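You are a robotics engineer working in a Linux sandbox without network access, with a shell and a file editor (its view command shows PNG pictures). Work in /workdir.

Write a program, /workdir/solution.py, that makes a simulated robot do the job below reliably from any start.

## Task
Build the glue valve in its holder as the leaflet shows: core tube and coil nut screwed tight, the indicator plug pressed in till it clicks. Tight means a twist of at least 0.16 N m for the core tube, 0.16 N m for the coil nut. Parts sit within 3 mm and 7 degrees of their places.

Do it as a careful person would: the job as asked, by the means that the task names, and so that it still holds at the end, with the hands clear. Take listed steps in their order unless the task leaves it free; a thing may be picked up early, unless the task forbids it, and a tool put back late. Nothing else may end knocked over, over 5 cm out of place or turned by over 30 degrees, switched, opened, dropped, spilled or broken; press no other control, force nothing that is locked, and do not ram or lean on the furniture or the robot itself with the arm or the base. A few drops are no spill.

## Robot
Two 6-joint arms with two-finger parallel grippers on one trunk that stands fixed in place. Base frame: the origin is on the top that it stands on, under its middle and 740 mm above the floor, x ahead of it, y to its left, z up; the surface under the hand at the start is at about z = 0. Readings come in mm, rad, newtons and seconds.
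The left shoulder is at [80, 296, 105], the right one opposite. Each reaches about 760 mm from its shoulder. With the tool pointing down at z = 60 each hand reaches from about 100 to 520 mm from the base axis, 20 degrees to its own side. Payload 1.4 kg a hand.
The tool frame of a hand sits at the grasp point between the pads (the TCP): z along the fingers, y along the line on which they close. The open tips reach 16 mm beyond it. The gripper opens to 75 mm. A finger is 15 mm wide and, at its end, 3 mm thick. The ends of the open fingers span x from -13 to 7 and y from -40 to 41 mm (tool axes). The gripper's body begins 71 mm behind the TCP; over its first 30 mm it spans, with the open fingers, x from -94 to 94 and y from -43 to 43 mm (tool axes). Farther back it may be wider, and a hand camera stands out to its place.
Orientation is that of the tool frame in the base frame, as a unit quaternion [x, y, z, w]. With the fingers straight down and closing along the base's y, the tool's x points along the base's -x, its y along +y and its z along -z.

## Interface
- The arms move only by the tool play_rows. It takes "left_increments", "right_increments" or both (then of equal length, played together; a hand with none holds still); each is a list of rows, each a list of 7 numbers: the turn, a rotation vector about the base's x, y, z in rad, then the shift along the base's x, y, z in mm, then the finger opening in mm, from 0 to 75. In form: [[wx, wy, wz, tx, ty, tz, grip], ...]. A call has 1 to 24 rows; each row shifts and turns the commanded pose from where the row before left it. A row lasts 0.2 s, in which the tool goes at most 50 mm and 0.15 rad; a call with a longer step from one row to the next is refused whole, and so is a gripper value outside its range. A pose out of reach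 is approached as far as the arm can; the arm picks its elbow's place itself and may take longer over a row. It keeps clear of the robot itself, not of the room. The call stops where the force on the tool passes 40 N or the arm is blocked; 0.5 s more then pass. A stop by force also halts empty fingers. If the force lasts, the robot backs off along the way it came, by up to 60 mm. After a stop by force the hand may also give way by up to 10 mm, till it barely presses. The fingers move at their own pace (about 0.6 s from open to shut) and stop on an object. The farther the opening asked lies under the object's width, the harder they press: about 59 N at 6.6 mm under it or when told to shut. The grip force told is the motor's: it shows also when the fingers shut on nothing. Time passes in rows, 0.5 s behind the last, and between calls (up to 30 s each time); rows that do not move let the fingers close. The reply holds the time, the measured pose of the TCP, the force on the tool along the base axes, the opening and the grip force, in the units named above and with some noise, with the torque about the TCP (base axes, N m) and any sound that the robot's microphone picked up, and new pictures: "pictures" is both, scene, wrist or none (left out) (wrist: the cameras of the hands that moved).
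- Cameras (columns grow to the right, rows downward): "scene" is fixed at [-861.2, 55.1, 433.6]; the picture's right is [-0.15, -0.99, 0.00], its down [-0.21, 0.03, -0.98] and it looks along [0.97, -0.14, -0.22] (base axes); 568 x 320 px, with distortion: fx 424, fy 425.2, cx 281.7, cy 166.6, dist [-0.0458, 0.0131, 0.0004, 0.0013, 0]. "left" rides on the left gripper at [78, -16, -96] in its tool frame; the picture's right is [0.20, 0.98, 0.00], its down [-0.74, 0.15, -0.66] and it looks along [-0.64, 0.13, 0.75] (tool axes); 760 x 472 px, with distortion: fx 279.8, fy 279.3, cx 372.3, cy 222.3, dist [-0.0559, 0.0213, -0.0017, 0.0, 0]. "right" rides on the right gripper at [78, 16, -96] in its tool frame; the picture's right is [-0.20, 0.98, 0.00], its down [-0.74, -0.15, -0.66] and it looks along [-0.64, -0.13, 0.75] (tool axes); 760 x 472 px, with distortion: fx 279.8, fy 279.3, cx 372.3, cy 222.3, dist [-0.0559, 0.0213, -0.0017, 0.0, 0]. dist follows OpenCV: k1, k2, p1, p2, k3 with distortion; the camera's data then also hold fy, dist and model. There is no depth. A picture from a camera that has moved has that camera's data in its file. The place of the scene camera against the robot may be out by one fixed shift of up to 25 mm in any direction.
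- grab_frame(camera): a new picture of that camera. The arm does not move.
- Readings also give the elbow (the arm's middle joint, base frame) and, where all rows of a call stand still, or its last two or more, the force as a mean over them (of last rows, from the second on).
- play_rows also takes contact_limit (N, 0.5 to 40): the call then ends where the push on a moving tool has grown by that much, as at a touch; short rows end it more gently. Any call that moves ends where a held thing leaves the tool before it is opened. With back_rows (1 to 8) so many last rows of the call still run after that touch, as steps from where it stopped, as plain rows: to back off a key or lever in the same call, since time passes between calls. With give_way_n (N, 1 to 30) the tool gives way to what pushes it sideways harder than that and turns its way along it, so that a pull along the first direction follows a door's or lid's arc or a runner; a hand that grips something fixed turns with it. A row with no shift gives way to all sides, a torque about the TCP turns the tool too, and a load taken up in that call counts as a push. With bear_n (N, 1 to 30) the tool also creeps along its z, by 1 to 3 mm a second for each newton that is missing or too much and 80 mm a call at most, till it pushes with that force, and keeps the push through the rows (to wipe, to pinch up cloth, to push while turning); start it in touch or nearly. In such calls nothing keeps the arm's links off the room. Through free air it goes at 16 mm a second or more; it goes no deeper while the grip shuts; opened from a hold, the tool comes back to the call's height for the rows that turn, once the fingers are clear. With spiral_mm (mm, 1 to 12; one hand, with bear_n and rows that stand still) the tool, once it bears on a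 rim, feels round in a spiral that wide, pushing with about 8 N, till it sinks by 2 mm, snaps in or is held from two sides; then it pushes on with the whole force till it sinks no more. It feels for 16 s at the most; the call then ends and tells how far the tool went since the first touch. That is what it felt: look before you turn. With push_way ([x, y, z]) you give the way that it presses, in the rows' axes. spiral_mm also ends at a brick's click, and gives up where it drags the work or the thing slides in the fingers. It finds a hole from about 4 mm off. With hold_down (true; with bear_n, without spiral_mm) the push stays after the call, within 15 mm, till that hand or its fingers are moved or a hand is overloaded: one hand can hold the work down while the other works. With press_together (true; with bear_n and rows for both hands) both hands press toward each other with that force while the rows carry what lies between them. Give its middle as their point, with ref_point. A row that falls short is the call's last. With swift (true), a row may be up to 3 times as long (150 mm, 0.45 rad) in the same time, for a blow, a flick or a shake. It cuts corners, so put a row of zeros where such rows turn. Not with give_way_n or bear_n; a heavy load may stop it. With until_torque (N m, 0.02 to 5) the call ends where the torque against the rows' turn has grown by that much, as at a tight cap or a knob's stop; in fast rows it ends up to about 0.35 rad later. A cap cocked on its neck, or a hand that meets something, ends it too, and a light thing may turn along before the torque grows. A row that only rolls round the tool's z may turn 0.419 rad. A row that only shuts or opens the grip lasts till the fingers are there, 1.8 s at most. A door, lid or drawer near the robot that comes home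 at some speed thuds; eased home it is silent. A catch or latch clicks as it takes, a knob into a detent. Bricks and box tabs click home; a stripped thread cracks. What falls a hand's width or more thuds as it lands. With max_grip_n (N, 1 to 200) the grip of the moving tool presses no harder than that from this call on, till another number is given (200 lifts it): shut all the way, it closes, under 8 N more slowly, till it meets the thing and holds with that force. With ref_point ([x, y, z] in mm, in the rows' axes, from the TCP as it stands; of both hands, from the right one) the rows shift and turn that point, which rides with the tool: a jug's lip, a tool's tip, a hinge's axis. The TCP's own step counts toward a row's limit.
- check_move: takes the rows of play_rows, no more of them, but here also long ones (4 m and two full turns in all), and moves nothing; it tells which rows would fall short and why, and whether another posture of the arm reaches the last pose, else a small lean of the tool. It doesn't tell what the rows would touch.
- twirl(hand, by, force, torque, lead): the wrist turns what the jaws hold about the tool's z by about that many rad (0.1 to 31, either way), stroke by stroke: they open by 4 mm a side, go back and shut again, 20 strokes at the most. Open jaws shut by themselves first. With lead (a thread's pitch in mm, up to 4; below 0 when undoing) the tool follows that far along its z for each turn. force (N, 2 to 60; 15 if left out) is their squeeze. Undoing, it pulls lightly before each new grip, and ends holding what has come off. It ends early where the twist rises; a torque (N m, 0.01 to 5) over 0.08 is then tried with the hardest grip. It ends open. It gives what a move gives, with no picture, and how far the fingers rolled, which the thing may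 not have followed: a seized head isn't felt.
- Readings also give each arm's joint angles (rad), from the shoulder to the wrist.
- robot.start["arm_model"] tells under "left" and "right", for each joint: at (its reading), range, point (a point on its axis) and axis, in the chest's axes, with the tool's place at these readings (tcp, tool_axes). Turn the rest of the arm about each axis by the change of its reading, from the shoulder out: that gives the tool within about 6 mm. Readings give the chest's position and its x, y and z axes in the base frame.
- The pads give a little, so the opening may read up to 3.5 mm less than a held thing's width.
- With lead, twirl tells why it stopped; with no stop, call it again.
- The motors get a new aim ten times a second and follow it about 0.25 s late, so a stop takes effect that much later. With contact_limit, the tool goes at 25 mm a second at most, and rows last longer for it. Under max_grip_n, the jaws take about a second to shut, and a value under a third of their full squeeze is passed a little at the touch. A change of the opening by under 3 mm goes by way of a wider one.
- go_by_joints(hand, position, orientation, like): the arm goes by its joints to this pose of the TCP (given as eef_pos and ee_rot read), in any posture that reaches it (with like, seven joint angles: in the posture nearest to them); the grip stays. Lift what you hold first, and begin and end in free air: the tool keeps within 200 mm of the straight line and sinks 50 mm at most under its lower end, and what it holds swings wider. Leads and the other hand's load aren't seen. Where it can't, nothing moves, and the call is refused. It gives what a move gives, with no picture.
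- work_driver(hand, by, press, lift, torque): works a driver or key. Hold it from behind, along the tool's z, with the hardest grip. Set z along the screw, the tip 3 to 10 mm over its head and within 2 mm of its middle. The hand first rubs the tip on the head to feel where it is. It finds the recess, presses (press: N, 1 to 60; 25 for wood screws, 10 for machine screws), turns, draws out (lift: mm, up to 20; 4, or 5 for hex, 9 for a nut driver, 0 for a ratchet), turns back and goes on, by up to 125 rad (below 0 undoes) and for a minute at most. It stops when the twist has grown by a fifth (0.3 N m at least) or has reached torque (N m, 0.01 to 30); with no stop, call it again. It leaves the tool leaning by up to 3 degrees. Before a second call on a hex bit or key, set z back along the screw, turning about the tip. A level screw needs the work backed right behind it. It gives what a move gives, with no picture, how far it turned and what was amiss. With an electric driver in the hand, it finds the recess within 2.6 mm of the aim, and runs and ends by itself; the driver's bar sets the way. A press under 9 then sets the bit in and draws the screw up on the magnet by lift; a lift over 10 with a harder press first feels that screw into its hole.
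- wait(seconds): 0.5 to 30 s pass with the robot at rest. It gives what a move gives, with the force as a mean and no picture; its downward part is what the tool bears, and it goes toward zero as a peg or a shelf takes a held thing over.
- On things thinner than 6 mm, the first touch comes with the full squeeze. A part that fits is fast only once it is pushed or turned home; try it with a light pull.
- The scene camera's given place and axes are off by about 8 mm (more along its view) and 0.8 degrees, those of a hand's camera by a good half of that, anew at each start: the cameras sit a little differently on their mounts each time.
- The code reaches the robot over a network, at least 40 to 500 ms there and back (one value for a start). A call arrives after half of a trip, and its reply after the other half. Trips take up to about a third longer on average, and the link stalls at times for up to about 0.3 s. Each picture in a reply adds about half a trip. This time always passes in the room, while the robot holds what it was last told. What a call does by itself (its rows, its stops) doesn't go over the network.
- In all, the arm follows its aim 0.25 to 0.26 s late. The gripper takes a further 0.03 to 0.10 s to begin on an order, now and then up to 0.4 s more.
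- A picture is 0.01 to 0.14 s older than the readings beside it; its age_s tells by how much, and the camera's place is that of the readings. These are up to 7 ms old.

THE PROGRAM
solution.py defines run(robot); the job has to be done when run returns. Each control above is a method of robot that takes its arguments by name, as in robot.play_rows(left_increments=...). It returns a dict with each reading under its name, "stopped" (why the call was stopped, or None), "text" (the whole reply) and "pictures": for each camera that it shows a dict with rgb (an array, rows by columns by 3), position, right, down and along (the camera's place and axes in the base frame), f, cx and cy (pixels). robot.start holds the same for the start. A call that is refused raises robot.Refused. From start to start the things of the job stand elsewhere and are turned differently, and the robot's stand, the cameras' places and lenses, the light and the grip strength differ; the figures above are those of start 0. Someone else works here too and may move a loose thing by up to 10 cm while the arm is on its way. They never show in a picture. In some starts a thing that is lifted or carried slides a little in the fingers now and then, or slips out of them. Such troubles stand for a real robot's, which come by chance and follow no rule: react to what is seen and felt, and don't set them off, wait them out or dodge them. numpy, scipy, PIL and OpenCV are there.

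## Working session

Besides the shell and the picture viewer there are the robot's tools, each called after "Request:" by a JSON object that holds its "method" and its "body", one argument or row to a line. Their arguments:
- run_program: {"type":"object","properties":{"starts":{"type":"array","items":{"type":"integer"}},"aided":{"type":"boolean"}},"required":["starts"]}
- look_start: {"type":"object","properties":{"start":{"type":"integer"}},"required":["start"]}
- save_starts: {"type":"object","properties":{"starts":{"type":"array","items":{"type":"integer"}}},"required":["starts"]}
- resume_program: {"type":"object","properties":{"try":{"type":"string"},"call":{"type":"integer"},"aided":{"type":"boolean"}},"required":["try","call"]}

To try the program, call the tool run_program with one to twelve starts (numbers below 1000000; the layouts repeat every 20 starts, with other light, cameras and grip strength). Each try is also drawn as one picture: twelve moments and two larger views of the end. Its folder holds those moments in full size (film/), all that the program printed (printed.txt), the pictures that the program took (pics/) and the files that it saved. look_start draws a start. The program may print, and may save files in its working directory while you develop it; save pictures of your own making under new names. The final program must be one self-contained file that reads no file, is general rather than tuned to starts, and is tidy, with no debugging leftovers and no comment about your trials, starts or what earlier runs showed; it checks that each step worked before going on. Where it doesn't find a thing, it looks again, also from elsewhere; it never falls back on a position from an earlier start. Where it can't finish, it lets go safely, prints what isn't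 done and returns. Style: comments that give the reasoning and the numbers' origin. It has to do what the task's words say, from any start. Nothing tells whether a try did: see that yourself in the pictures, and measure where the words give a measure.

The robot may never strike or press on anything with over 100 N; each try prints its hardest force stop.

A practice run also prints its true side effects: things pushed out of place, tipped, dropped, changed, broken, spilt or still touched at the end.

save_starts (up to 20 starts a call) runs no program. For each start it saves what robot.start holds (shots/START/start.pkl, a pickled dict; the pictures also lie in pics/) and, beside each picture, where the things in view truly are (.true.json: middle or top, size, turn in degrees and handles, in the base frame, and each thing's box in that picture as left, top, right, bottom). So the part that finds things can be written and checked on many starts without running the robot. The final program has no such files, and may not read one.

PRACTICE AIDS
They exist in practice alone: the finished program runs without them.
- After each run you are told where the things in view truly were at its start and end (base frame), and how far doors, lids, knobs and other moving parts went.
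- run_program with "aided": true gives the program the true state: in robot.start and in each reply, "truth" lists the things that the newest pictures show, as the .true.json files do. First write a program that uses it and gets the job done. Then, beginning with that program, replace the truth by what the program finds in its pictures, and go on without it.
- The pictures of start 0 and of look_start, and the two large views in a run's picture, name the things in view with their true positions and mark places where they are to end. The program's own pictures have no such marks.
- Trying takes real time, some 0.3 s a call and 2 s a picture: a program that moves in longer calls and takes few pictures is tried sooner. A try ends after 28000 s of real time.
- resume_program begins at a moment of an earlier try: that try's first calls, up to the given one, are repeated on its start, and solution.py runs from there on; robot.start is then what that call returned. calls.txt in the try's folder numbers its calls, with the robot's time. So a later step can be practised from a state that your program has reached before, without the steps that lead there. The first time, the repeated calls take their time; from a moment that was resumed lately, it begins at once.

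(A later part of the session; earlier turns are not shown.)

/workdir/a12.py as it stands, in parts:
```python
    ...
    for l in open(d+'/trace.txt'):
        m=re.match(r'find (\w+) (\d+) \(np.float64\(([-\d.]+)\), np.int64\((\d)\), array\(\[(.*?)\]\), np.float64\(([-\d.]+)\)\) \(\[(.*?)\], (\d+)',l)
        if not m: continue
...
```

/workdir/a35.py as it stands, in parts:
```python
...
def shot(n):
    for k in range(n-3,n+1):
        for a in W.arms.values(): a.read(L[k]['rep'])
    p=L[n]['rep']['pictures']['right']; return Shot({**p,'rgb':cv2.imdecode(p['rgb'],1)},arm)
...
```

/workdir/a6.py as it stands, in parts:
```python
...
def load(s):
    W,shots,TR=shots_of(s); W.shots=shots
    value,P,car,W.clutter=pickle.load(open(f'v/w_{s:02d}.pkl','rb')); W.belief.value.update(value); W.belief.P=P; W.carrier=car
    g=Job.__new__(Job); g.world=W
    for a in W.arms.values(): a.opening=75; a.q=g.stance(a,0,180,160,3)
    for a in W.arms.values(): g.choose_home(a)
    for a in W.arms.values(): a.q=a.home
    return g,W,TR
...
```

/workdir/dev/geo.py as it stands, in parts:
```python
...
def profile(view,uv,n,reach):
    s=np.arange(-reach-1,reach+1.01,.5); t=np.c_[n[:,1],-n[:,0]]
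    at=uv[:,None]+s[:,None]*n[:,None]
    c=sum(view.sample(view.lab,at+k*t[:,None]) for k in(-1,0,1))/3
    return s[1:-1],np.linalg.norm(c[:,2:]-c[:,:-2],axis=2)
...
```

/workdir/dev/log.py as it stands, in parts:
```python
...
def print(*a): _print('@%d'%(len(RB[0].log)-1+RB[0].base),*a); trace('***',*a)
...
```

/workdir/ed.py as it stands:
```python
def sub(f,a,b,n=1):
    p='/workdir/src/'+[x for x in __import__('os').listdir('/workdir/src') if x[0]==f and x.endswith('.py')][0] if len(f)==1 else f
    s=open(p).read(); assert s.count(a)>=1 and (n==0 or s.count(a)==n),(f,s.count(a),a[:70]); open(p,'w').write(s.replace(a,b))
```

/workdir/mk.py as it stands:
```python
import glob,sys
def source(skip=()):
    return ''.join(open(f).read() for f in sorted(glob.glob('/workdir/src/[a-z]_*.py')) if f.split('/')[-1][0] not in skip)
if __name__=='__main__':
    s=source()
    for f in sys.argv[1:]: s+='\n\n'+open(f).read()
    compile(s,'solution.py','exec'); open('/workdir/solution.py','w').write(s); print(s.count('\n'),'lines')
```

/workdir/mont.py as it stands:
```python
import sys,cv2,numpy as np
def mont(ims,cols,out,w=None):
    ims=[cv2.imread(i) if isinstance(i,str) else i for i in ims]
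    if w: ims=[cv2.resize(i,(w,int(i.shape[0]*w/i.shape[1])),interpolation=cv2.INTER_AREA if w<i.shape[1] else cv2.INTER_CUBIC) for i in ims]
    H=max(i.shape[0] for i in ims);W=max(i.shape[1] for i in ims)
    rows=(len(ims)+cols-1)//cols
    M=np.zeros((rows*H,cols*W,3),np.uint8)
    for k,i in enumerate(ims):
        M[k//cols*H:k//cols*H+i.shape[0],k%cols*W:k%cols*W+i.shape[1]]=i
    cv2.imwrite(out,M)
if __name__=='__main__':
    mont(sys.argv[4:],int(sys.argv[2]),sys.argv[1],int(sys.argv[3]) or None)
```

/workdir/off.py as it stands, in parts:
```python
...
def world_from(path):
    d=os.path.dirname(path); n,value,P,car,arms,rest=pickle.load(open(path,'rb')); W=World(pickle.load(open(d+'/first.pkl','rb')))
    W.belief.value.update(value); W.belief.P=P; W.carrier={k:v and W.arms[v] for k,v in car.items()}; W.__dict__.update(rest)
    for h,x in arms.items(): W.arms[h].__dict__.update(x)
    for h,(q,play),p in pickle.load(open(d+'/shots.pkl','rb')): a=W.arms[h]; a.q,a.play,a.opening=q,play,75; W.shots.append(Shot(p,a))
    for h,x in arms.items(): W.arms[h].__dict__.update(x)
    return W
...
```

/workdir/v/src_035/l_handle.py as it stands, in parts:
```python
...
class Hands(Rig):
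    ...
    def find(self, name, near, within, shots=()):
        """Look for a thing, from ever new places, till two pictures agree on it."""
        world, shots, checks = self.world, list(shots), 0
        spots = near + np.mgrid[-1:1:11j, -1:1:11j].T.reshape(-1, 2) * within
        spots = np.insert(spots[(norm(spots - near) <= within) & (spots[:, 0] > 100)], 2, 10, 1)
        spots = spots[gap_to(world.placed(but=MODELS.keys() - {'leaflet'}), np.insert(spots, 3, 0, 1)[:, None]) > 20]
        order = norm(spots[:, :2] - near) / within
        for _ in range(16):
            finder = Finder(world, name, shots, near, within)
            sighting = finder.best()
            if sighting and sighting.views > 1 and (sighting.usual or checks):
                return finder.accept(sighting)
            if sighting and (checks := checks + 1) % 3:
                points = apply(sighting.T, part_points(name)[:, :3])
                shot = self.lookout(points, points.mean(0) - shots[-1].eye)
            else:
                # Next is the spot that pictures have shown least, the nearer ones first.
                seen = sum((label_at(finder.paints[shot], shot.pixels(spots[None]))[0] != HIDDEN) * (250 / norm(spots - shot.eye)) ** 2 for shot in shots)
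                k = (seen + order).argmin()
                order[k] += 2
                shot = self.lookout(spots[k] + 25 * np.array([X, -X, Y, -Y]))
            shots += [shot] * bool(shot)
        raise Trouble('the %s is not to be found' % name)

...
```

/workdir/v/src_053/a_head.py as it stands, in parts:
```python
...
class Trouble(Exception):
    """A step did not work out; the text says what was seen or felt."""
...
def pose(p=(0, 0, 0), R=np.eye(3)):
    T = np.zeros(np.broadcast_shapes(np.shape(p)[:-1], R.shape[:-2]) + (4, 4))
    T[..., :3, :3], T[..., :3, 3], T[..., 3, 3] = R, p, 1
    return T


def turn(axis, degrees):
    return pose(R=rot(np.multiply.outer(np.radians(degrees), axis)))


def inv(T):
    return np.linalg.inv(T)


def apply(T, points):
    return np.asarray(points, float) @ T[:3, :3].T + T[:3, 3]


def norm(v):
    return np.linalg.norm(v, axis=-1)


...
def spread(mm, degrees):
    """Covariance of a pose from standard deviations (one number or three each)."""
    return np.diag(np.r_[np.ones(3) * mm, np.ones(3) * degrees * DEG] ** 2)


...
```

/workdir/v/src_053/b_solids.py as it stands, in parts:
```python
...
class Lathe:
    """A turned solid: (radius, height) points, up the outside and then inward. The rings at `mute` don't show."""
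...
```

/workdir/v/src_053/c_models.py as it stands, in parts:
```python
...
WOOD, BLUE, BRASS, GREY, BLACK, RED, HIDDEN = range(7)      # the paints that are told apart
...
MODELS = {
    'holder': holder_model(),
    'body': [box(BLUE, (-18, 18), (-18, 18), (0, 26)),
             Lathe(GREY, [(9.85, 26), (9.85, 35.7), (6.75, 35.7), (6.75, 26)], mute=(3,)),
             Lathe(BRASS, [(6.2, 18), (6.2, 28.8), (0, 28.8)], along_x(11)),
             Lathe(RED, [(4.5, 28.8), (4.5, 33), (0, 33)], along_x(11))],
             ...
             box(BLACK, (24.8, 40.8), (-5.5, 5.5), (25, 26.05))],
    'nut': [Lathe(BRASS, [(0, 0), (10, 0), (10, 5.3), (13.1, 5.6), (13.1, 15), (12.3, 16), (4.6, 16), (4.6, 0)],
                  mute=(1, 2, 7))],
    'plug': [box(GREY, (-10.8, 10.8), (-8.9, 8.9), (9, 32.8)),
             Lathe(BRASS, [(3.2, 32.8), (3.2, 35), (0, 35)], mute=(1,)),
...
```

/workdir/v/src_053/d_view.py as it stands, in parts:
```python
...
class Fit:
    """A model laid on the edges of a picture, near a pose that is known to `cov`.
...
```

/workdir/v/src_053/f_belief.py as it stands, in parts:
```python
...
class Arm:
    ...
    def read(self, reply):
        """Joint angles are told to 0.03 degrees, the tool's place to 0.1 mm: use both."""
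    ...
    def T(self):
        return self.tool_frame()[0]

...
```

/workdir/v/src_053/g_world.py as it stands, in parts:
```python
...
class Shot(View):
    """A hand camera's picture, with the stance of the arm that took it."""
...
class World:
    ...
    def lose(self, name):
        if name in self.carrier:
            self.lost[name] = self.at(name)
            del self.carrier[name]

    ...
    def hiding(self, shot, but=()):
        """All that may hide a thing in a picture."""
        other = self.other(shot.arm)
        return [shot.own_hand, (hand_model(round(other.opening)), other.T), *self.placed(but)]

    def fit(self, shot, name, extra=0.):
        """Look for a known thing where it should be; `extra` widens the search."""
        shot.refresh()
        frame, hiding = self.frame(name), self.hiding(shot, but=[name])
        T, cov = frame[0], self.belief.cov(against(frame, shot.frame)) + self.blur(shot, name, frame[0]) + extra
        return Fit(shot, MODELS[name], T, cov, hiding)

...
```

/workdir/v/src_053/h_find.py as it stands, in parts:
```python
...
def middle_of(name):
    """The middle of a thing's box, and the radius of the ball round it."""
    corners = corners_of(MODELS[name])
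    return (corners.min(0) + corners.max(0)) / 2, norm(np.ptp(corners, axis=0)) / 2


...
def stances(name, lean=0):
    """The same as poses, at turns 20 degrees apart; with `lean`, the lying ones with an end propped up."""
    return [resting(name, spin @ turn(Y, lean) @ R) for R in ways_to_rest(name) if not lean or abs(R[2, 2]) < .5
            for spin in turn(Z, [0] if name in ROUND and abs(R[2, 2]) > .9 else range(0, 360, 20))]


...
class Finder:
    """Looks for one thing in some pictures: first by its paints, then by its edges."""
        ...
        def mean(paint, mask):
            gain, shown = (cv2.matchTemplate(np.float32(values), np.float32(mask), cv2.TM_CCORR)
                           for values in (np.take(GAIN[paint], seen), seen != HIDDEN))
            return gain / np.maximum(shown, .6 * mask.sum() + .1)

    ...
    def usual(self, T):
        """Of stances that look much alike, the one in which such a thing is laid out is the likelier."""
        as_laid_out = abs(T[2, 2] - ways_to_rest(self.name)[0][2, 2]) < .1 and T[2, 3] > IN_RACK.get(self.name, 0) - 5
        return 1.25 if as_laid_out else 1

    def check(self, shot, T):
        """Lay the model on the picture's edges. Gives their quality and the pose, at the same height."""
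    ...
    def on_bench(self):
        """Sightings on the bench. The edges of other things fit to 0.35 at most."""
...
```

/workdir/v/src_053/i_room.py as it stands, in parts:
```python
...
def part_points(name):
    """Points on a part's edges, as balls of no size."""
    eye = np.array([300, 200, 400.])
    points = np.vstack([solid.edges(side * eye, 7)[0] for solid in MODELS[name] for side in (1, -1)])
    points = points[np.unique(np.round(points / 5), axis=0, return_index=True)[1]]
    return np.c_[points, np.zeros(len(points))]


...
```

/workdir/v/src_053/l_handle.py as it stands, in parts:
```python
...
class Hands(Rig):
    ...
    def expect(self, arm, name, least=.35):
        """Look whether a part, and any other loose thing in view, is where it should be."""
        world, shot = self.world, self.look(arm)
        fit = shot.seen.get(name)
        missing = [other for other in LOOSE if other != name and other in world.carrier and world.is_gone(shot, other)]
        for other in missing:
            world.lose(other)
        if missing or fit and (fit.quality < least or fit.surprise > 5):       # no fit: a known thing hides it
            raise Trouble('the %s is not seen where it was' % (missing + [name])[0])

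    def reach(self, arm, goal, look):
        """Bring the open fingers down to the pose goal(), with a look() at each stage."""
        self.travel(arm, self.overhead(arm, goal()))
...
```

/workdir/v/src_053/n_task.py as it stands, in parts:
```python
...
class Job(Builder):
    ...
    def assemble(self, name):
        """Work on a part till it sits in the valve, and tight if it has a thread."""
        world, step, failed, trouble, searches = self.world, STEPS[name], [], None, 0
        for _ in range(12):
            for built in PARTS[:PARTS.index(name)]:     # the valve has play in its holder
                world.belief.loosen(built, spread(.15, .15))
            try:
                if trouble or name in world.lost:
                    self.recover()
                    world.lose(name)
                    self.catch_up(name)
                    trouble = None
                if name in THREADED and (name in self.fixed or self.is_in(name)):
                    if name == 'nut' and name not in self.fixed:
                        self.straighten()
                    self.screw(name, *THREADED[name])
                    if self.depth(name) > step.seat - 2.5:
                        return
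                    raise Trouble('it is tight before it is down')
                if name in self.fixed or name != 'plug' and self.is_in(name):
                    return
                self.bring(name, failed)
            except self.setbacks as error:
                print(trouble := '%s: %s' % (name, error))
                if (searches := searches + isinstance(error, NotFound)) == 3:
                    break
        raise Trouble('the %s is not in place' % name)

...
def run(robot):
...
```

```bash
cd /workdir && cat src/g_world.py | sed -n '60,280p'; cat rp.py | head -30
```

```text
    def other(self, arm):
        return next(other for other in self.arms.values() if other is not arm)

    def frame(self, name):
        if name not in self.carrier:
            raise Trouble('it is not known where the %s is' % name)
        arm = self.carrier[name]
        return self.belief.frame(name, arm.tool_frame() if arm else self.belief.ground())

    def at(self, name):
        return self.frame(name)[0]

    def last_seen(self, name):
        return self.lost[name] if name in self.lost else self.at(name)

    def placed(self, but=()):
        return [(MODELS[name], self.at(name)) for name in self.carrier if name not in but] + [MOUNTS]

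    def set_down(self, name, T, cov, tie=None):
        self.carrier[name] = None
        self.lost.pop(name, None)
        self.belief.put(name, T, cov, tie)

    def lose(self, name):
        if name in self.carrier:
            self.lost[name] = self.at(name)
            del self.carrier[name]

    def is_gone(self, shot, name):
        """Whether a picture shows bare wood, and none of its edges, where a thing should be."""
        if name in shot.seen and shot.seen[name].quality > .4:
            return False
        middle = middle_of(name)[0]
        points = apply(self.at(name), middle + .7 * (part_points(name)[:, :3] - middle))
        shown = shot.shows(points, self.hiding(shot, but=[name]))
        return shown.mean() > .7 and np.mean(label_at(shot.paints, shot.pixels(points[None, shown])) == WOOD) > .9

    def wood_at(self, spots, paints=lambda shot: shot.paints):
        """For spots on the bench, the pictures' vote: from 1 (all show wood) to -1 (all show something else)."""
        votes = []
        for shot in self.shots:
            shot.refresh()
            paint = label_at(paints(shot), shot.pixels(np.insert(spots.astype(float), 2, 0, -1)))
            votes.append(np.select([paint == WOOD, paint != HIDDEN], [1, -1], 0))
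        return np.sum(votes, 0) / np.maximum(np.count_nonzero(votes, 0), 1)

    def map_clutter(self):
        """For the bench in cells of 10 mm: how far it is to the next thing that is none of the job's."""
        spots = 10 * np.mgrid[-70:71, 0:71].T[..., ::-1]
        apart = gap_to(self.placed(), spots[..., None, :] @ np.eye(2, 4) + [0, 0, 5, 0]) > 20
        strange = apart & (self.wood_at(spots, self.unexplained) < -.5)
        strange = cv2.morphologyEx(np.uint8(strange), cv2.MORPH_OPEN, np.ones((3, 3)))
        self.clutter = 10 * cv2.distanceTransform(1 - strange, cv2.DIST_L2, 5) - 5

    def gap_to_clutter(self, balls):
        """Such things are taken to be 75 mm high."""
        x, y = np.moveaxis(np.rint(balls[..., :2] / 10 + [0, 70]).clip(0, [70, 140]).astype(int), -1, 0)
        return (np.maximum(self.clutter[x, y], balls[..., 2] - 75) - balls[..., 3]).min(-1)

    def looseness(self, name, T):
        """How far a thing that was just found may be from its stance: on the holder's plate it may lean."""
        middle = apply(T, middle_of(name)[0])
        points = moved_balls(T, part_points(name))[None]
        leans = name in PARTS and gap_to([(MODELS['holder'], self.at('holder'))], points) < 6
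        cov = spread((5, 5, 5), (10, 10, 10)) if leans else spread((5, 5, .1), (.1, .1, 10))
        return carry(T[:3, 3] - middle) @ cov @ carry(T[:3, 3] - middle).T

    def unexplained(self, shot, name=None):
        """A picture's paints, less what the known things (but one) account for."""
        shot.refresh()
        drawn, paints = shot.coarse_cast(self.placed(but=[name])), shot.paints.copy()
        near = lambda mask, pixels: cv2.dilate(mask.astype(np.uint8), np.ones((2 * pixels + 1,) * 2)) > 0
        for paint, seen in *zip(*[(BLUE, BRASS, GREY, BLACK, RED)] * 2), (MIRROR, GREY), (MIRROR, BRASS):
            paints[near(drawn == paint, 3) & (paints == seen)] = HIDDEN
        paints[np.where(paints == WOOD, drawn > 0, near(drawn == HIDDEN, 10))] = HIDDEN
        return paints

    def may_have_turned(self, name, degrees):
        """Allow for an unseen turn of a part about its own axis."""
        axes = twice(self.belief.value[name])
        self.belief.loosen(name, axes @ spread(0, (0, 0, degrees)) @ axes.T)

    def respin(self, name, up):
        """Turn a round part's frame about its axis till its x points most toward `up`."""
        up = up @ self.at(name)[:3, :2]
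        if name in ROUND and norm(up) > .3:
            self.belief.value[name] = self.belief.value[name] @ turn(Z, heading(up))

    def hiding(self, shot, but=()):
        """All that may hide a thing in a picture."""
        other = self.other(shot.arm)
        return [shot.own_hand, (hand_model(round(other.opening)), other.T), *self.placed(but)]

    def fit(self, shot, name, extra=0.):
        """Look for a known thing where it should be; `extra` widens the search."""
        shot.refresh()
        frame, hiding = self.frame(name), self.hiding(shot, but=[name])
        T, cov = frame[0], self.belief.cov(against(frame, shot.frame)) + self.blur(shot, name, frame[0]) + extra
        return Fit(shot, MODELS[name], T, cov, hiding)

    def slip(self, name):
        """How a held part may slide and turn between the pads (covariance in the tool's axes)."""
        held = self.belief.value[name]
        down = self.carrier[name].T[2, :3] * [1, 0, 1]
        cov = spread((2, .03, 2), (.1, 5, .1))
        cov[:3, :3] += 3 ** 2 * np.outer(down, down)
        if name == 'coil':                  # a finger that shuts on its socket turns it
            cov[3:, 3:] += (6 * DEG) ** 2 * np.outer(held[:3, 2], held[:3, 2])
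        return carry(held[:3, 3] - PAD) @ cov @ carry(held[:3, 3] - PAD).T

    @staticmethod
    def blur(shot, name, T):
        """What no number of edge points removes: a fifth of a pixel, and 0.2 mm in the model's size."""
        corners = corners_of(MODELS[name])
        lever, size = T[:3, :3] @ corners.mean(0), np.sort(np.ptp(corners, axis=0))[1] / 2
        sight = T[:3, 3] + lever - shot.eye
        cov = spread(.2 * norm(sight) / shot.K[0, 0], .2 + np.degrees(.1 / size))
        cov[:3, :3] += (.2 / size) ** 2 * np.outer(sight, sight)
        return carry(-lever) @ cov @ carry(-lever).T

    def absorb(self, shot, name, fit):
        frame = self.frame(name)
        damp = inv(np.eye(6) + fit.info @ self.blur(shot, name, frame[0]))
        self.belief.learn(against(frame, shot.frame), damp @ fit.info, damp @ fit.pull)
        shot.refresh()

    def refit(self, shot, name, fit, guesses):
        """The fit of a held part, or a clearly better one: slid down by some mm, and with `slip` scaled.

        Edges behind the part can lend a wrong fit up to 1.2 / sqrt(count) more quality.
        """
        tool, held, slip = shot.arm.T, self.belief.value[name], self.slip(name)
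        best = max(1.3 * fit.quality, fit.quality + 1.4 / np.sqrt(max(fit.count, 25)), .38), fit, held, 0
        for mm, scale in guesses:
            self.belief.value[name] = moved = pose(-mm * unit(tool[2, :3] * [1, 0, 1])) @ held
            slid = self.fit(shot, name, scale * twice(tool) @ slip @ twice(tool).T)
            merit = slid.quality - max(slid.surprise - 2, 0) / 20
            if slid.count >= 25 and merit > best[0]:
                best = merit, slid, moved, scale
        _, fit, self.belief.value[name], scale = best
        self.belief.loosen(name, scale * slip)
        return fit

    def track(self, shot, names=None):
        """Fit the known things, the surest first. Leaves each one's quality in shot.seen."""
        doubt = {name: self.belief.cov(against(self.frame(name), shot.frame))[:3, :3].trace() for name in self.carrier}
        for name in sorted(names or doubt, key=lambda name: (name != 'holder', doubt[name])):
            if name == 'leaflet' or name != 'holder' and norm(self.at(name)[:3, 3] - shot.eye) > 380:
                continue
            fit = self.fit(shot, name)
            if self.carrier[name] is shot.arm:
                fit = self.refit(shot, name, fit, [(0, 1)])
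                # In the valve too little of a part shows to tell a far slip from chance.
                if fit.quality < .4 and not (at_valve(self, name) and depth_of(self, name) > STEPS[name].clear + 5):
                    fit = self.refit(shot, name, fit, [(6, 1), (12, 1), (18, 1), (0, 9)])
            if fit.count >= 20:
                shot.seen[name] = fit
                if fit.quality > .35 and fit.surprise < 5:
                    self.absorb(shot, name, fit)

    def review(self, shots, names):
        """Track things in earlier pictures; in each, the arm had a rest error of its own."""
        for shot in shots:
            self.belief.fade((shot.arm.name, 'rest'), 0, np.diag(REST_SD ** 2))
            self.track(shot, names)
            self.belief.fade((shot.arm.name, 'rest'), 0, np.diag(REST_SD ** 2))

    def attach(self, name, arm):
        """From now on a thing goes with this arm's tool, or (None) stays on the bench."""
        frame, parent = self.frame(name), arm.tool_frame() if arm else self.belief.ground()
        self.belief.put(name, inv(parent[0]) @ frame[0], np.zeros((6, 6)), twice(parent[0]).T @ against(frame, parent))
        self.carrier[name] = arm

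    def grasped(self, name, arm):
        """The fingers have shut: that moves a part to their middle and its axis into their plane."""
        self.attach(name, arm)
        held = self.belief.value[name]
        if abs(held[1, 2]) > .7:            # from end to end
            return self.belief.loosen(name, spread(1, 2))
        lever = held[:3, 2] * (held[:3, 2] @ (PAD - held[:3, 3]))
        self.belief.loosen(name, carry(-lever) @ spread((.25, 1, .25), (2, 1, 2)) @ carry(-lever).T)
        A = np.array([carry(lever)[1] / .2, np.r_[0, 0, 0, np.cross(held[:3, 2], Y)] / (.5 * DEG)])
        miss = -np.array([(held[1, 3] + lever[1]) / .2, held[1, 2] / (.5 * DEG)])
        self.belief.learn(np.eye(len(self.belief.P))[self.belief.rows[name]], A.T @ A, A.T @ miss)

    def learn_camera(self, arm, pictures):
        """From pictures of the bench: the wood's tints, and the camera's place by the two fingertips.

        The brightest value of each pixel over several pictures leaves the dark fingers on a
        clean ground. The end of a finger, as it shows, is 6.5 mm ahead of the TCP, 1.6 mm
        outside its pad and 16 mm along the tool.
        """
        arm.wood = np.median([wood_among(tints(p['rgb']), (.15, -.3, 5), (.14, .2, .6)) for p in pictures], axis=0)
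        key = arm.name, 'camera'
        given = self.belief.value[key]
        view = View({**pictures[0], 'rgb': np.max([p['rgb'] for p in pictures], axis=0)}, given)
        tips = np.array([[6.5, s * (arm.opening / 2 + 1.6), 16] for s in (1, -1)])
        seen = [finger_end(view.lab[..., 0], *uv) for uv in view.pixels(tips).astype(int)]
        tips, seen, normals = np.repeat(tips, 2, 0), np.repeat(seen, 2, 0), np.tile(np.eye(2), (2, 1))
        G = np.eye(len(self.belief.P))[self.belief.rows[key]]
        change = np.zeros(6)
        for _ in range(4):
            view.T = nudge(given, change)
            A = -view.sensitivity(tips, normals, view.eye) / .3         # good to 0.3 pixels
            pull = A.T @ (((seen - view.pixels(tips)) * normals).sum(1) / .3 + A @ change)
            change = np.linalg.solve(A.T @ A + inv(self.belief.cov(G)), pull)
        self.belief.learn(G, A.T @ A, pull)


def finger_end(lightness, u, v, zoom=6):
    """The highest pixel of the dark wedge that comes into the patch round (u, v) from below."""
    patch = cv2.resize(lightness[v - 45:v + 60, u - 50:u + 50], None, fx=zoom, fy=zoom, interpolation=cv2.INTER_CUBIC)
    level = (np.percentile(patch[-10 * zoom:], 3) + np.median(patch)) / 2
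    for _ in range(2):
        labels = cv2.connectedComponents((patch < level).astype(np.uint8))[1]
        rows, columns = np.nonzero(labels == np.bincount(labels[-5 * zoom:].ravel(), minlength=2)[1:].argmax() + 1)
        y = rows.min()
        x = columns[rows < y + 2.5 * zoom].mean()
        near = patch[max(y - 5 * zoom, 0):y + 10 * zoom, max(int(x) - 8 * zoom, 0):int(x) + 8 * zoom]
        level = np.percentile(near, [3, 70]).mean()
    return np.array([u - 50, v - 45]) + (np.array([x, y]) + .5) / zoom - .5
from lib import *
import os
SHORT={'valve body':'body','brass nozzle':'nozzle','armature needle':'needle','return spring':'spring','core tube':'tube','round coil':'coil','coil nut':'nut','indicator plug':'plug','valve parts block':'rack'}
def truth_pose(t):
    n=SHORT.get(t['name'],t['name']); c=np.array(t['centre']); R=turn(Z,t['yaw']+180*(n=='coil')); off={'body':7.3,'coil':13.5}.get(n,0)
    if t['tilt']>45: return pose(c)@R@turn(X,t['tilt'])@pose((0,0,-t['size'][2]/2))
    return pose(c)@R@pose((-off,0,-t['size'][2]/2))
def shots_of(s):
    L=survey(s); W=World(L[0]['rep']); shots=[]; P={h:[] for h in HANDS}; TR={}
    for e in L:
        for t in e['rep'].get('truth') or []: TR.setdefault(SHORT.get(t['name'],t['name']),t)
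    for e in L[1:]:
        r=e['rep']
        if 'left_eef_pos' not in r: continue
        for a in W.arms.values(): a.read(r)
        for h,p in r.get('pictures',{}).items():
            if h in HANDS and W.arms[h].opening>70 and len(P[h])<6: P[h].append(p); shots.append(Shot(p,W.arms[h]))
    for h in HANDS: W.learn_camera(W.arms[h],P[h])
    return W,shots,TR
if __name__=='__main__':
    W,shots,TR=shots_of(int(sys.argv[1])); mont([cv2.rotate(sh.rgb[:,:,::-1],cv2.ROTATE_180) for sh in shots],3,'v/a.png'); print(len(shots)); print({k:(t['centre'],t['tilt']) for k,t in TR.items()})
```

```bash
cd /workdir && python3 mont.py v/a.png 6 260 runs/054_start229/o/{0894,0898,0916,0919,0924,0936}.jpg runs/054_start226/o/{1054,1057,1063}.jpg runs/054_start232/o/{0846,0849}.jpg; sed -n 1,125p src/d_view.py | grep -n "def outline" -A22; sed -n 1,58p src/g_world.py
```

```text
53:    def outline(self, model, T, hiding=(), spacing=3.):
54-        """Visible edge points of a model, their pixels, and the normals of the edges there."""
55-        gap = spacing * norm(self.eye - T[:3, 3]) / self.K[0, 0]
56-        points, ways = map(np.vstack, zip(*(solid.edges(apply(inv(T), self.eye), gap) for solid in model)))
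57-        points, ways = apply(T, points), ways @ T[:3, :3].T
58-        ok = self.shows(points, [(model, T), *hiding])
59-        uv = self.pixels(points[ok])
60-        along = unit(self.pixels(points[ok] + .1 * ways[ok]) - uv)
61-        return points[ok], uv, along[:, ::-1] * [-1, 1]
62-
63-    def nearest_edges(self, uv, normals, reach):
64-        """Offset (pixels) and weight (0 to 1) of the best edge along each normal."""
65-        steps = np.arange(-reach - 1, reach + 1.01, .5)
66-        at = uv[:, None] + steps[:, None] * normals[:, None]
67-        along = normals[:, None, ::-1] * [1, -1]
68-        colour = sum(sample(self.lab, at + k * along) for k in (-1, 0, 1)) / 3
69-        slope = norm(colour[:, 2:] - colour[:, :-2])
70-        before, here, after = slope[:, :-2], slope[:, 1:-1], slope[:, 2:]
71-        peak = (here >= before) & (here > after)
72-        offset = steps[2:-2] + .25 * (before - after) / np.minimum(before - 2 * here + after, -1e-6)
73-        merit = np.where(peak, here / (here + 4) * np.exp(-.5 * (offset / (.6 * reach)) ** 2), 0)
74-        best = np.arange(len(uv)), merit.argmax(1)
75-        return offset[best] * peak[best], peak[best] * here[best] ** 2 / (here[best] ** 2 + 9)


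# ---------------------------------------------------------------- the bench as it is seen

def tints(rgb):
    """log(red / green), log(blue / green) and log(green) of each pixel."""
    r, g, b = np.log(cv2.GaussianBlur(rgb.astype(np.float32), (0, 0), .7) + 6).transpose(2, 0, 1)
    return np.dstack([r - g, b - g, g])


def wood_among(tint, usual, within):
    return np.median(np.vstack([tint[(abs(tint - usual) < within).all(-1)], usual]), axis=0)


class Shot(View):
    """A hand camera's picture, with the stance of the arm that took it."""

    def __init__(self, picture, arm):
        self.arm, self.stance = arm, (arm.q, arm.play)
        self.hand, self.seen = hand_model(round(arm.opening)), {}
        super().__init__(picture, np.eye(4))
        self.refresh()

    def refresh(self):
        self.frame = self.arm.camera_frame(*self.stance)
        self.T = self.frame[0]
        self.own_hand = self.hand, self.arm.tool_frame(*self.stance)[0]

    def paints(self):
        """The paint of each pixel.

        Told by its tints less the wood's own in this picture: so taken, they hardly change with
        the light or the colour cast. In one camera the wood's hue stays within 0.03 and 0.05.
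        """
        tint = tints(self.rgb)
        hand = cv2.dilate(self.coarse_cast([self.own_hand]), np.ones((7, 7))) > 0
        red, blue, light = (tint - wood_among(tint[~hand], self.arm.wood, (.06, .1, .6))).transpose(2, 0, 1)
        rules = {HIDDEN: hand,
                 BLUE: (red < -.35) & (blue > .5),
                 RED: (red > .1) & (red + .5 * blue > .2),
                 BRASS: (blue < -.25) & (light > -1.3),
                 BLACK: light + np.minimum(red - blue, 0) < -1.15,
                 GREY: blue - red > .17}
        return np.select(list(rules.values()), list(rules), WOOD).astype(np.uint8)


class World:
    """The arms and the things, as far as they have been seen."""

    def __init__(self, start):
        self.belief = Belief({**Arm.blocks('right'), **Arm.blocks('left'), **dict.fromkeys(MODELS, 6)})
        self.arms = {name: Arm(name, start, self.belief) for name in HANDS}
        self.lost = {}                  # for each thing that has to be looked for: where it was last
        self.shots = []                 # the pictures that were taken to look round
        self.clutter = np.full((71, 141), 999.)
        self.carrier = {}               # for each known thing: the arm that holds it, or None
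        self.chance = np.random.default_rng(0)      # so that a second try differs from the first
```

View /workdir/v/a.png

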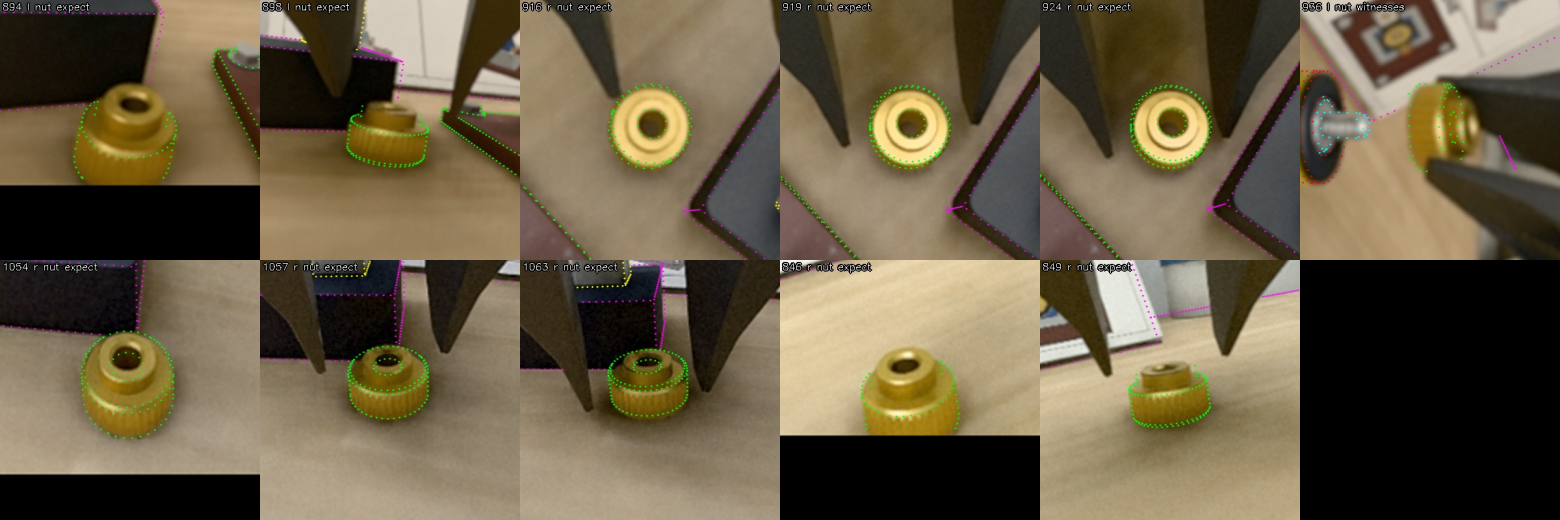

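```bash
cd /workdir && cat > a39.py <<'EOF'
from off import *
import functools
@functools.lru_cache
def base(run): return world_from(f'runs/{run}/ck_nut.pkl'),pickle.load(open(f'runs/{run}/log.pkl','rb'))
def at(run,n):
    W,L=base(run); value,car=L[n]['world'][:2]; W.belief.value.update(value); W.carrier={k:v and W.arms[v] for k,v in car.items()}
    for a in W.arms.values(): a.read(L[n]['rep'])
    (h,p),=L[n]['rep']['pictures'].items(); return W,Shot({**p,'rgb':cv2.imdecode(p['rgb'],1)},W.arms[h])
def nut(r=8.2,z=5.6,c=.8,mute=()): return [Lathe(BRASS,[(0,0),(r,0),(r,z-.2),(13.1-c,z),(13.1,z+c),(13.1,15),(12.3,16),(4.6,16),(4.6,0)],mute=mute)]
OLD=MODELS['nut']
DOWN=[('054_start229',n) for n in(894,898,916,919,924)]+[('054_start226',n) for n in(1054,1057,1063)]+[('054_start232',n) for n in(846,849)]
def case(run,n):
    W,sh=at(run,n); return sh,apply(W.at('nut'),8*Z)[:2],W.hiding(sh,but=['nut'])
def q(c,model,down):
    sh,xy,hid=c; T=pose((*xy,16))@turn(Y,180) if down else pose((*xy,0))
    return Fit(sh,model,T,spread((1.5,1.5,.7),.5),hid).quality
if __name__=='__main__':
    C=[case(*d) for d in DOWN]
    for r in(7.5,8,8.5,9):
        print(r,[(z,round(np.mean([q(c,nut(r,z,.1,(2,3)),1) for c in C]),3)) for z in(4.8,5.4,6,6.6)],flush=True)
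    for c_,m in((.1,(2,3)),(.1,(3,)),(.8,()),(.8,(3,)),(.8,(4,)),(.8,(2,3)),(.8,(2,4))):
        print(c_,m,[(z,round(np.mean([q(c,nut(8,z,c_,m),1) for c in C]),3)) for z in(5,5.5,6)],flush=True)
EOF
timeout 100 python3 a39.py | sed 's/np.float64//g'
```

```text
7.5 [(4.8, (0.394)), (5.4, (0.419)), (6, (0.431)), (6.6, (0.418))]
8 [(4.8, (0.441)), (5.4, (0.471)), (6, (0.492)), (6.6, (0.468))]
8.5 [(4.8, (0.445)), (5.4, (0.479)), (6, (0.486)), (6.6, (0.448))]
9 [(4.8, (0.381)), (5.4, (0.419)), (6, (0.419)), (6.6, (0.384))]
0.1 (2, 3) [(5, (0.446)), (5.5, (0.481)), (6, (0.492))]
0.1 (3,) [(5, (0.43)), (5.5, (0.469)), (6, (0.484))]
0.8 () [(5, (0.495)), (5.5, (0.463)), (6, (0.448))]
0.8 (3,) [(5, (0.463)), (5.5, (0.466)), (6, (0.458))]
0.8 (4,) [(5, (0.525)), (5.5, (0.493)), (6, (0.481))]
0.8 (2, 3) [(5, (0.493)), (5.5, (0.484)), (6, (0.467))]
0.8 (2, 4) [(5, (0.56)), (5.5, (0.518)), (6, (0.49))]
```

```bash
cd /workdir && cat > a40.py <<'EOF'
from a39 import *
import lib
NEW=[Lathe(BRASS,[(0,0),(8.2,0),(8.2,4.8),(12.3,4.9),(13.1,5.6),(13.1,15),(12.3,16),(4.6,16),(4.6,0)],mute=(2,))]
def use(m):
    MODELS['nut']=m; stances.cache_clear(); part_points.cache_clear()
if sys.argv[1]=='q':
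    for d in DOWN:
        c=case(*d); print('down',d[0][-3:],d[1],'old up/down %.2f %.2f new up/down %.2f %.2f'%(q(c,OLD,0),q(c,OLD,1),q(c,NEW,0),q(c,NEW,1)))
    for run in('054_start220','054_start223','054_start236','054_start229','054_start232'):
        W,L=base(run); N=[n for n,e in enumerate(L) if e.get('tag')=='nut' and 'world' in e and 'nut' in e['world'][1]]; out=[]
        for n in N[:14] if run[-3:] not in('229','232') else N[:5]:
            W,sh=at(run,n); use(OLD); a=W.fit(sh,'nut'); use(NEW); b=W.fit(sh,'nut'); use(OLD)
            s='%.2f>%.2f(%.1f)'%(a.quality,b.quality,norm((a.T-b.T)[:3,3]))
            if abs(W.at('nut')[2,3])<.5 and W.carrier['nut'] is None: s+='[dn %.2f]'%q(case(run,n),NEW,1)
            out.append(s)
        print(run[-3:],*out,flush=True)
else:
    for run,ns in(('054_start229',(879,887)),('054_start229',(898,907,911)),('054_start226',(1038,1046)),('054_start232',(838,842)),('054_start232',(849,854,858))):
        for m in OLD,NEW:
            use(m); shots=[at(run,n)[1] for n in ns]; W=base(run)[0]; W.lose('nut'); xy={'229':(378,-60),'226':(306,3),'232':(429,-166)}[run[-3:]]
            S=sorted(Finder(W,'nut',shots,np.array(xy),60).on_bench(),key=lambda s:-s.merit)
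            print(run[-3:],ns,'new' if m is NEW else 'old',['z%+.0f %.2f v%d'%(s.T[2,2],s.merit,s.views) for s in S[:4]],flush=True)
EOF
(timeout 120 python3 a40.py q > v/o1.txt 2>&1 & timeout 120 python3 a40.py f > v/o2.txt 2>&1; wait); cat v/o1.txt v/o2.txt
```

```text
down 229 894 old up/down 0.32 0.36 new up/down 0.32 0.43
down 229 898 old up/down 0.18 0.24 new up/down 0.18 0.38
down 229 916 old up/down 0.39 0.47 new up/down 0.39 0.51
down 229 919 old up/down 0.32 0.38 new up/down 0.31 0.55
down 229 924 old up/down 0.32 0.42 new up/down 0.31 0.52
down 226 1054 old up/down 0.42 0.55 new up/down 0.43 0.54
down 226 1057 old up/down 0.39 0.52 new up/down 0.37 0.59
down 226 1063 old up/down 0.38 0.51 new up/down 0.37 0.61
down 232 846 old up/down 0.30 0.47 new up/down 0.30 0.48
down 232 849 old up/down 0.21 0.27 new up/down 0.20 0.48
220 0.66>0.66(0.0)[dn 0.36] 0.65>0.65(0.1)[dn 0.33] 0.65>0.62(0.1)[dn 0.35] 0.72>0.68(0.1) 0.71>0.71(0.1) 0.72>0.74(0.1) 0.50>0.57(0.2) 0.71>0.73(0.1) 0.46>0.56(0.1) 0.73>0.75(0.0) 0.65>0.65(0.0) 0.60>0.60(0.0) 0.62>0.63(0.1) 0.67>0.67(0.2)
223 0.62>0.61(0.0)[dn 0.47] 0.57>0.56(0.0)[dn 0.34] 0.56>0.54(0.1)[dn 0.30] 0.66>0.64(0.0) 0.65>0.65(0.1) 0.65>0.65(0.0) 0.65>0.66(0.0) 0.67>0.67(0.0) 0.60>0.61(0.0) 0.59>0.59(0.1) 0.54>0.54(0.0) 0.64>0.64(0.1) 0.63>0.63(0.3) 0.62>0.62(0.2)
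236 0.63>0.62(0.0)[dn 0.41] 0.57>0.56(0.2)[dn 0.36] 0.58>0.57(0.0)[dn 0.30] 0.62>0.61(0.0) 0.62>0.61(0.0) 0.55>0.55(0.0) 0.59>0.58(0.1) 0.61>0.60(0.0) 0.62>0.62(0.0) 0.51>0.52(0.0) 0.56>0.56(0.0) 0.64>0.64(0.0) 0.63>0.62(0.0) 0.61>0.61(0.0)
229 0.55>0.55(0.1)[dn 0.27] 0.53>0.54(0.1)[dn 0.29] 0.57>0.56(0.1)[dn 0.28] 0.62>0.60(0.1) 0.37>0.45(0.5)
232 0.62>0.60(0.1)[dn 0.38] 0.51>0.51(0.1)[dn 0.31] 0.45>0.45(0.0)[dn 0.30] 0.54>0.54(0.0) 0.47>0.49(1.9)
Traceback (most recent call last):
  File "/workdir/a40.py", line 20, in <module>
    use(m); shots=[at(run,n)[1] for n in ns]; W=base(run)[0]; W.lose('nut'); xy={'229':(378,-60),'226':(306,3),'232':(429,-166)}[run[-3:]]
                   ~~^^^^^^^
  File "/workdir/a39.py", line 6, in at
    W,L=base(run); value,car=L[n]['world'][:2]; W.belief.value.update(value); W.carrier={k:v and W.arms[v] for k,v in car.items()}
                             ~~~~^^^^^^^^^
KeyError: 'world'
```

```bash
cd /workdir && python3 - <<'EOF'
from ed import *
sub('/workdir/a39.py',"value,car=L[n]['world'][:2]","value,car=next(L[k]['world'] for k in range(n,0,-1) if 'world' in L[k])[:2]")
EOF
timeout 100 python3 a40.py f
```

```text
229 (879, 887) old ['z-1 0.85 v2', 'z+1 0.78 v2']
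229 (879, 887) new ['z-1 0.78 v2', 'z+1 0.76 v2', 'z+1 0.65 v2']
229 (898, 907, 911) old ['z+1 0.87 v2', 'z-1 0.86 v2', 'z-1 0.84 v2', 'z+1 0.80 v2']
229 (898, 907, 911) new ['z-1 0.94 v3', 'z-1 0.91 v3', 'z+1 0.85 v2', 'z+1 0.82 v2']
226 (1038, 1046) old ['z+1 1.14 v2', 'z-1 0.99 v2', 'z+0 0.52 v1']
226 (1038, 1046) new ['z+1 1.13 v2', 'z-1 1.06 v2', 'z+0 0.50 v1']
232 (838, 842) old ['z+1 1.13 v2', 'z-1 1.09 v2', 'z+0 0.49 v1']
232 (838, 842) new ['z+1 1.16 v2', 'z-1 1.05 v2', 'z+0 0.56 v1', 'z+0 0.28 v1']
232 (849, 854, 858) old ['z-1 1.34 v2', 'z-1 1.27 v2', 'z+1 0.92 v2', 'z+1 0.66 v2']
232 (849, 854, 858) new ['z-1 1.43 v3', 'z-1 1.22 v2', 'z+1 1.06 v2', 'z+1 0.95 v2']
```

```bash
cd /workdir && python3 - <<'EOF'
from ed import *
sub('c','''    'nut': [Lathe(BRASS, [(0, 0), (10, 0), (10, 5.3), (13.1, 5.6), (13.1, 15), (12.3, 16), (4.6, 16), (4.6, 0)],
                  mute=(1, 2, 7))],
''','''    'nut': [Lathe(BRASS, [(0, 0), (8.2, 0), (8.2, 4.8), (12.3, 4.9), (13.1, 5.6), (13.1, 15), (12.3, 16), (4.6, 16),
                          (4.6, 0)], mute=(2,))],
''')
sub('h','''        """Of stances that look much alike, the one in which such a thing is laid out is the likelier."""
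''','''        """Of stances that look much alike, the one in which such a thing is laid out is the likelier.

        Hardly so for the nut: it is heavier at the top, and when it falls it tends to land on that.
        """
''')
sub('h','''        return 1.25 if as_laid_out else 1
''','''        return 1 + as_laid_out * (.05 if self.name == 'nut' else .25)
''')
sub('g','''    def wood_at(self''','''    def is_reversed(self, shot, name):
        """Whether a part fits a near picture better end for end. The nut's true way does, by 0.11 or more."""
        middle = pose(middle_of(name)[0])
        T = self.at(name) @ middle @ turn(Y, 180) @ inv(middle)
        fit = Fit(shot, MODELS[name], T, spread((1.5, 1.5, .7), .5), self.hiding(shot, but=[name]))
        return name in shot.seen and fit.count >= 20 and fit.quality > shot.seen[name].quality + .08

    def wood_at(self''')
sub('l','''            raise Trouble('the %s is not seen where it was' % (missing + [name])[0])
''','''            raise Trouble('the %s is not seen where it was' % (missing + [name])[0])
        if name == 'nut' and not world.carrier[name] and world.is_reversed(shot, name):     # it would screw on so, too
            raise Trouble('the nut is the other way up')
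''')
sub('n','for _ in range(12):','for _ in range(16):')
EOF
cat lib.py | head -12; cat > a41.py <<'EOF'
from a39 import *
print(MODELS['nut'][0].profile[1])
if sys.argv[1]=='q':
    for d in DOWN:
        W,sh=at(*d); sh.seen['nut']=W.fit(sh,'nut'); print('believed z%+.0f'%W.at('nut')[2,2],W.is_reversed(sh,'nut'),end='; ')
    for run in('054_start220','054_start223','054_start236','054_start229','054_start232','054_start226'):
        W,L=base(run); N=[n for n,e in enumerate(L) if e.get('tag')=='nut' and 'world' in e and e['world'][4]=='expect' and e['world'][1].get('nut',1) is None]; out=[]
        for n in N:
            W,sh=at(run,n); sh.seen['nut']=W.fit(sh,'nut'); out.append('%d:z%+.0f%s'%(n,W.at('nut')[2,2],'REV'*int(W.is_reversed(sh,'nut'))))
        print('\n',run[-3:],*out,end='',flush=True)
    for run,ns in(('054_start229',(879,887)),('054_start229',(898,907,911)),('054_start226',(1038,1046)),('054_start232',(838,842))):
        shots=[at(run,n)[1] for n in ns]; W=base(run)[0]; W.lose('nut'); xy={'229':(378,-60),'226':(306,3),'232':(429,-166)}[run[-3:]]
        S=sorted(Finder(W,'nut',shots,np.array(xy),60).on_bench(),key=lambda s:-s.merit)
        print('\n',run[-3:],ns,['z%+.0f %.2f v%d'%(s.T[2,2],s.merit,s.views) for s in S[:4]],end='',flush=True)
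else:
    import glob
    for f in sorted(glob.glob('runs/054_*/ck_body.pkl')+glob.glob('runs/047_*/ck_body.pkl'))[int(sys.argv[1])::2]:
        W=world_from(f); W.lose('nut')
        S=sorted(Finder(W,'nut',W.shots,W.at('holder')[:2,3],450).on_bench(),key=lambda s:-s.merit)
        print(f[5:-12],['z%+.0f %.2f v%d %.0f'%(s.T[2,2],s.merit,s.views,norm((s.T-W.lost['nut'])[:2,3])) for s in S[:3]],flush=True)
EOF
(timeout 120 python3 a41.py q > v/o1.txt 2>&1 & timeout 120 python3 a41.py 0 > v/o2.txt 2>&1 & timeout 120 python3 a41.py 1 > v/o3.txt 2>&1; wait); cat v/o1.txt; echo; cat v/o2.txt v/o3.txt; awk 'length>120' src/*.py
```

```text
import mk,pickle,glob,time,sys,json
from mont import mont
_s=mk.source(); open('/workdir/v/_all.py','w').write(_s)
exec(compile(_s,'/workdir/v/_all.py','exec'))
np.set_printoptions(suppress=True,precision=2,linewidth=170)
def load(n,s="*"): return pickle.load(open(glob.glob(f'/workdir/runs/{n:03d}_start{s}/log.pkl')[0],'rb'))
def survey(s): return load(8 if s<10 else 9,s)
def draw(view,things,hiding=(),pad=14,size=420,text=None,gamma=.75):
    U=[view.outline(m,T,[t for j,t in enumerate(things) if j!=i]+list(hiding),2.5)[1] for i,(m,T) in enumerate(things)]
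    u=np.vstack(U)
    if not len(u): u=np.array([[0,0],view.size])
    c=(u.min(0)+u.max(0))/2; r=int((u.max(0)-u.min(0)).max()/2+pad); k=size/(2*r); lo=c.astype(int)-r
[8.2 0. ]
believed z-1 False; believed z-1 False; believed z+1 True; believed z+1 True; believed z+1 True; believed z+1 False; believed z+1 True; believed z+1 True; believed z-1 False; believed z-1 False; 
 220 678:z+1 681:z+1 688:z+1
 223 771:z+1 774:z+1 779:z+1
 236 963:z+1 967:z+1 972:z+1
 229 852:z+1 855:z+1 863:z+1 894:z-1 898:z-1 916:z+1REV 919:z+1REV 924:z+1REV
 232 817:z+1 821:z+1 825:z+1 846:z-1 849:z-1 862:z-1 865:z-1 874:z-1 904:z+1 907:z+1 911:z+1
 226 987:z+1 990:z+1 995:z+1 1016:z+0 1019:z+0 1025:z+0 1054:z+1 1057:z+1REV 1063:z+1REV
 229 (879, 887) ['z-1 0.78 v2', 'z+1 0.64 v2', 'z+1 0.55 v2']
 229 (898, 907, 911) ['z-1 0.94 v3', 'z-1 0.91 v3', 'z+1 0.72 v2']
 226 (1038, 1046) ['z-1 1.05 v2', 'z+1 0.95 v2', 'z+0 0.48 v1']
 232 (838, 842) ['z-1 1.04 v2', 'z+1 1.00 v2', 'z+0 0.60 v1', 'z+0 0.57 v1']
[8.2 0. ]
047_start61 ['z+1 2.49 v3 1', 'z-1 1.87 v3 2', 'z+0 1.23 v1 14']
047_start64 ['z+1 3.15 v3 3', 'z-1 2.52 v3 4', 'z+0 1.76 v3 13']
047_start67 ['z+1 2.94 v3 2', 'z-1 2.26 v3 5', 'z+0 1.74 v3 10']
047_start71 ['z+1 2.42 v3 1', 'z-1 2.21 v3 6', 'z+0 1.73 v3 12']
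047_start74 ['z+1 4.55 v3 2', 'z+0 3.15 v3 11', 'z-1 3.10 v3 9']
054_start220 ['z+1 2.80 v3 1', 'z-1 2.34 v3 6', 'z+0 1.59 v2 14']
054_start226 ['z+1 4.11 v3 1', 'z-1 3.20 v3 5', 'z+0 2.21 v3 9']
054_start232 []
[8.2 0. ]
047_start62 ['z+1 3.51 v3 3', 'z-1 2.59 v3 8', 'z+0 2.24 v3 12']
047_start65 ['z+1 1.81 v3 1', 'z-1 1.39 v3 4', 'z+0 1.20 v3 17']
047_start68 ['z+1 3.45 v3 0', 'z-1 2.92 v3 6', 'z+0 2.14 v3 13']
047_start73 ['z+1 2.86 v3 3', 'z-1 2.28 v2 5', 'z+0 1.85 v3 12']
047_start77 ['z+1 3.59 v3 1', 'z-1 3.06 v3 6', 'z+0 2.24 v3 13']
054_start223 ['z+1 4.29 v3 0', 'z-1 2.84 v3 8', 'z+0 2.37 v2 12']
054_start229 ['z+1 4.35 v3 3', 'z-1 3.29 v3 6', 'z+0 2.87 v3 7']
054_start236 ['z+1 3.29 v3 0', 'z-1 2.28 v3 4', 'z+0 1.37 v1 12']
```

```bash
cd /workdir && grep -m3 "find nut" runs/054_start232/trace.txt | cut -c1-120; timeout 40 python3 a36.py 047_start65 nut 1; python3 mk.py && cp solution.py v/clean_055.py && rm -rf v/src_055 && cp -r src v/src_055; diff v/clean_053.py solution.py | grep -c '^[<>]'; grep -c "pickle\|truth\|DROP" solution.py
```

```text
find nut 12 (np.float64(0.13), np.int64(2), array([213., -25.,  13.]), np.float64(0.0)) ([258.0, -340.0, 8.0], 0)
find nut 12 None ([258.0, -340.0, 8.0], 0)
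find nut 13 None ([258.0, -340.0, 8.0], 0)
start65 nut 0 [430. -21.] 5.7 r lean 15 h 11.0 w 26 2s
start65 nut 1 [174. 172.] 9.4 l lean -90 h 11.0 w 26 -> [214. -27.] z0 | 5.3 l lean -52 h 11.0 w 26 5s
start65 nut 2 [ 311. -175.] 15.1 r lean -135 h 7.0 w 26 -> [ 227. -138.] z-0 | 5.6 l lean -52 h 11.0 w 26 10s
2336 lines
22
0
```

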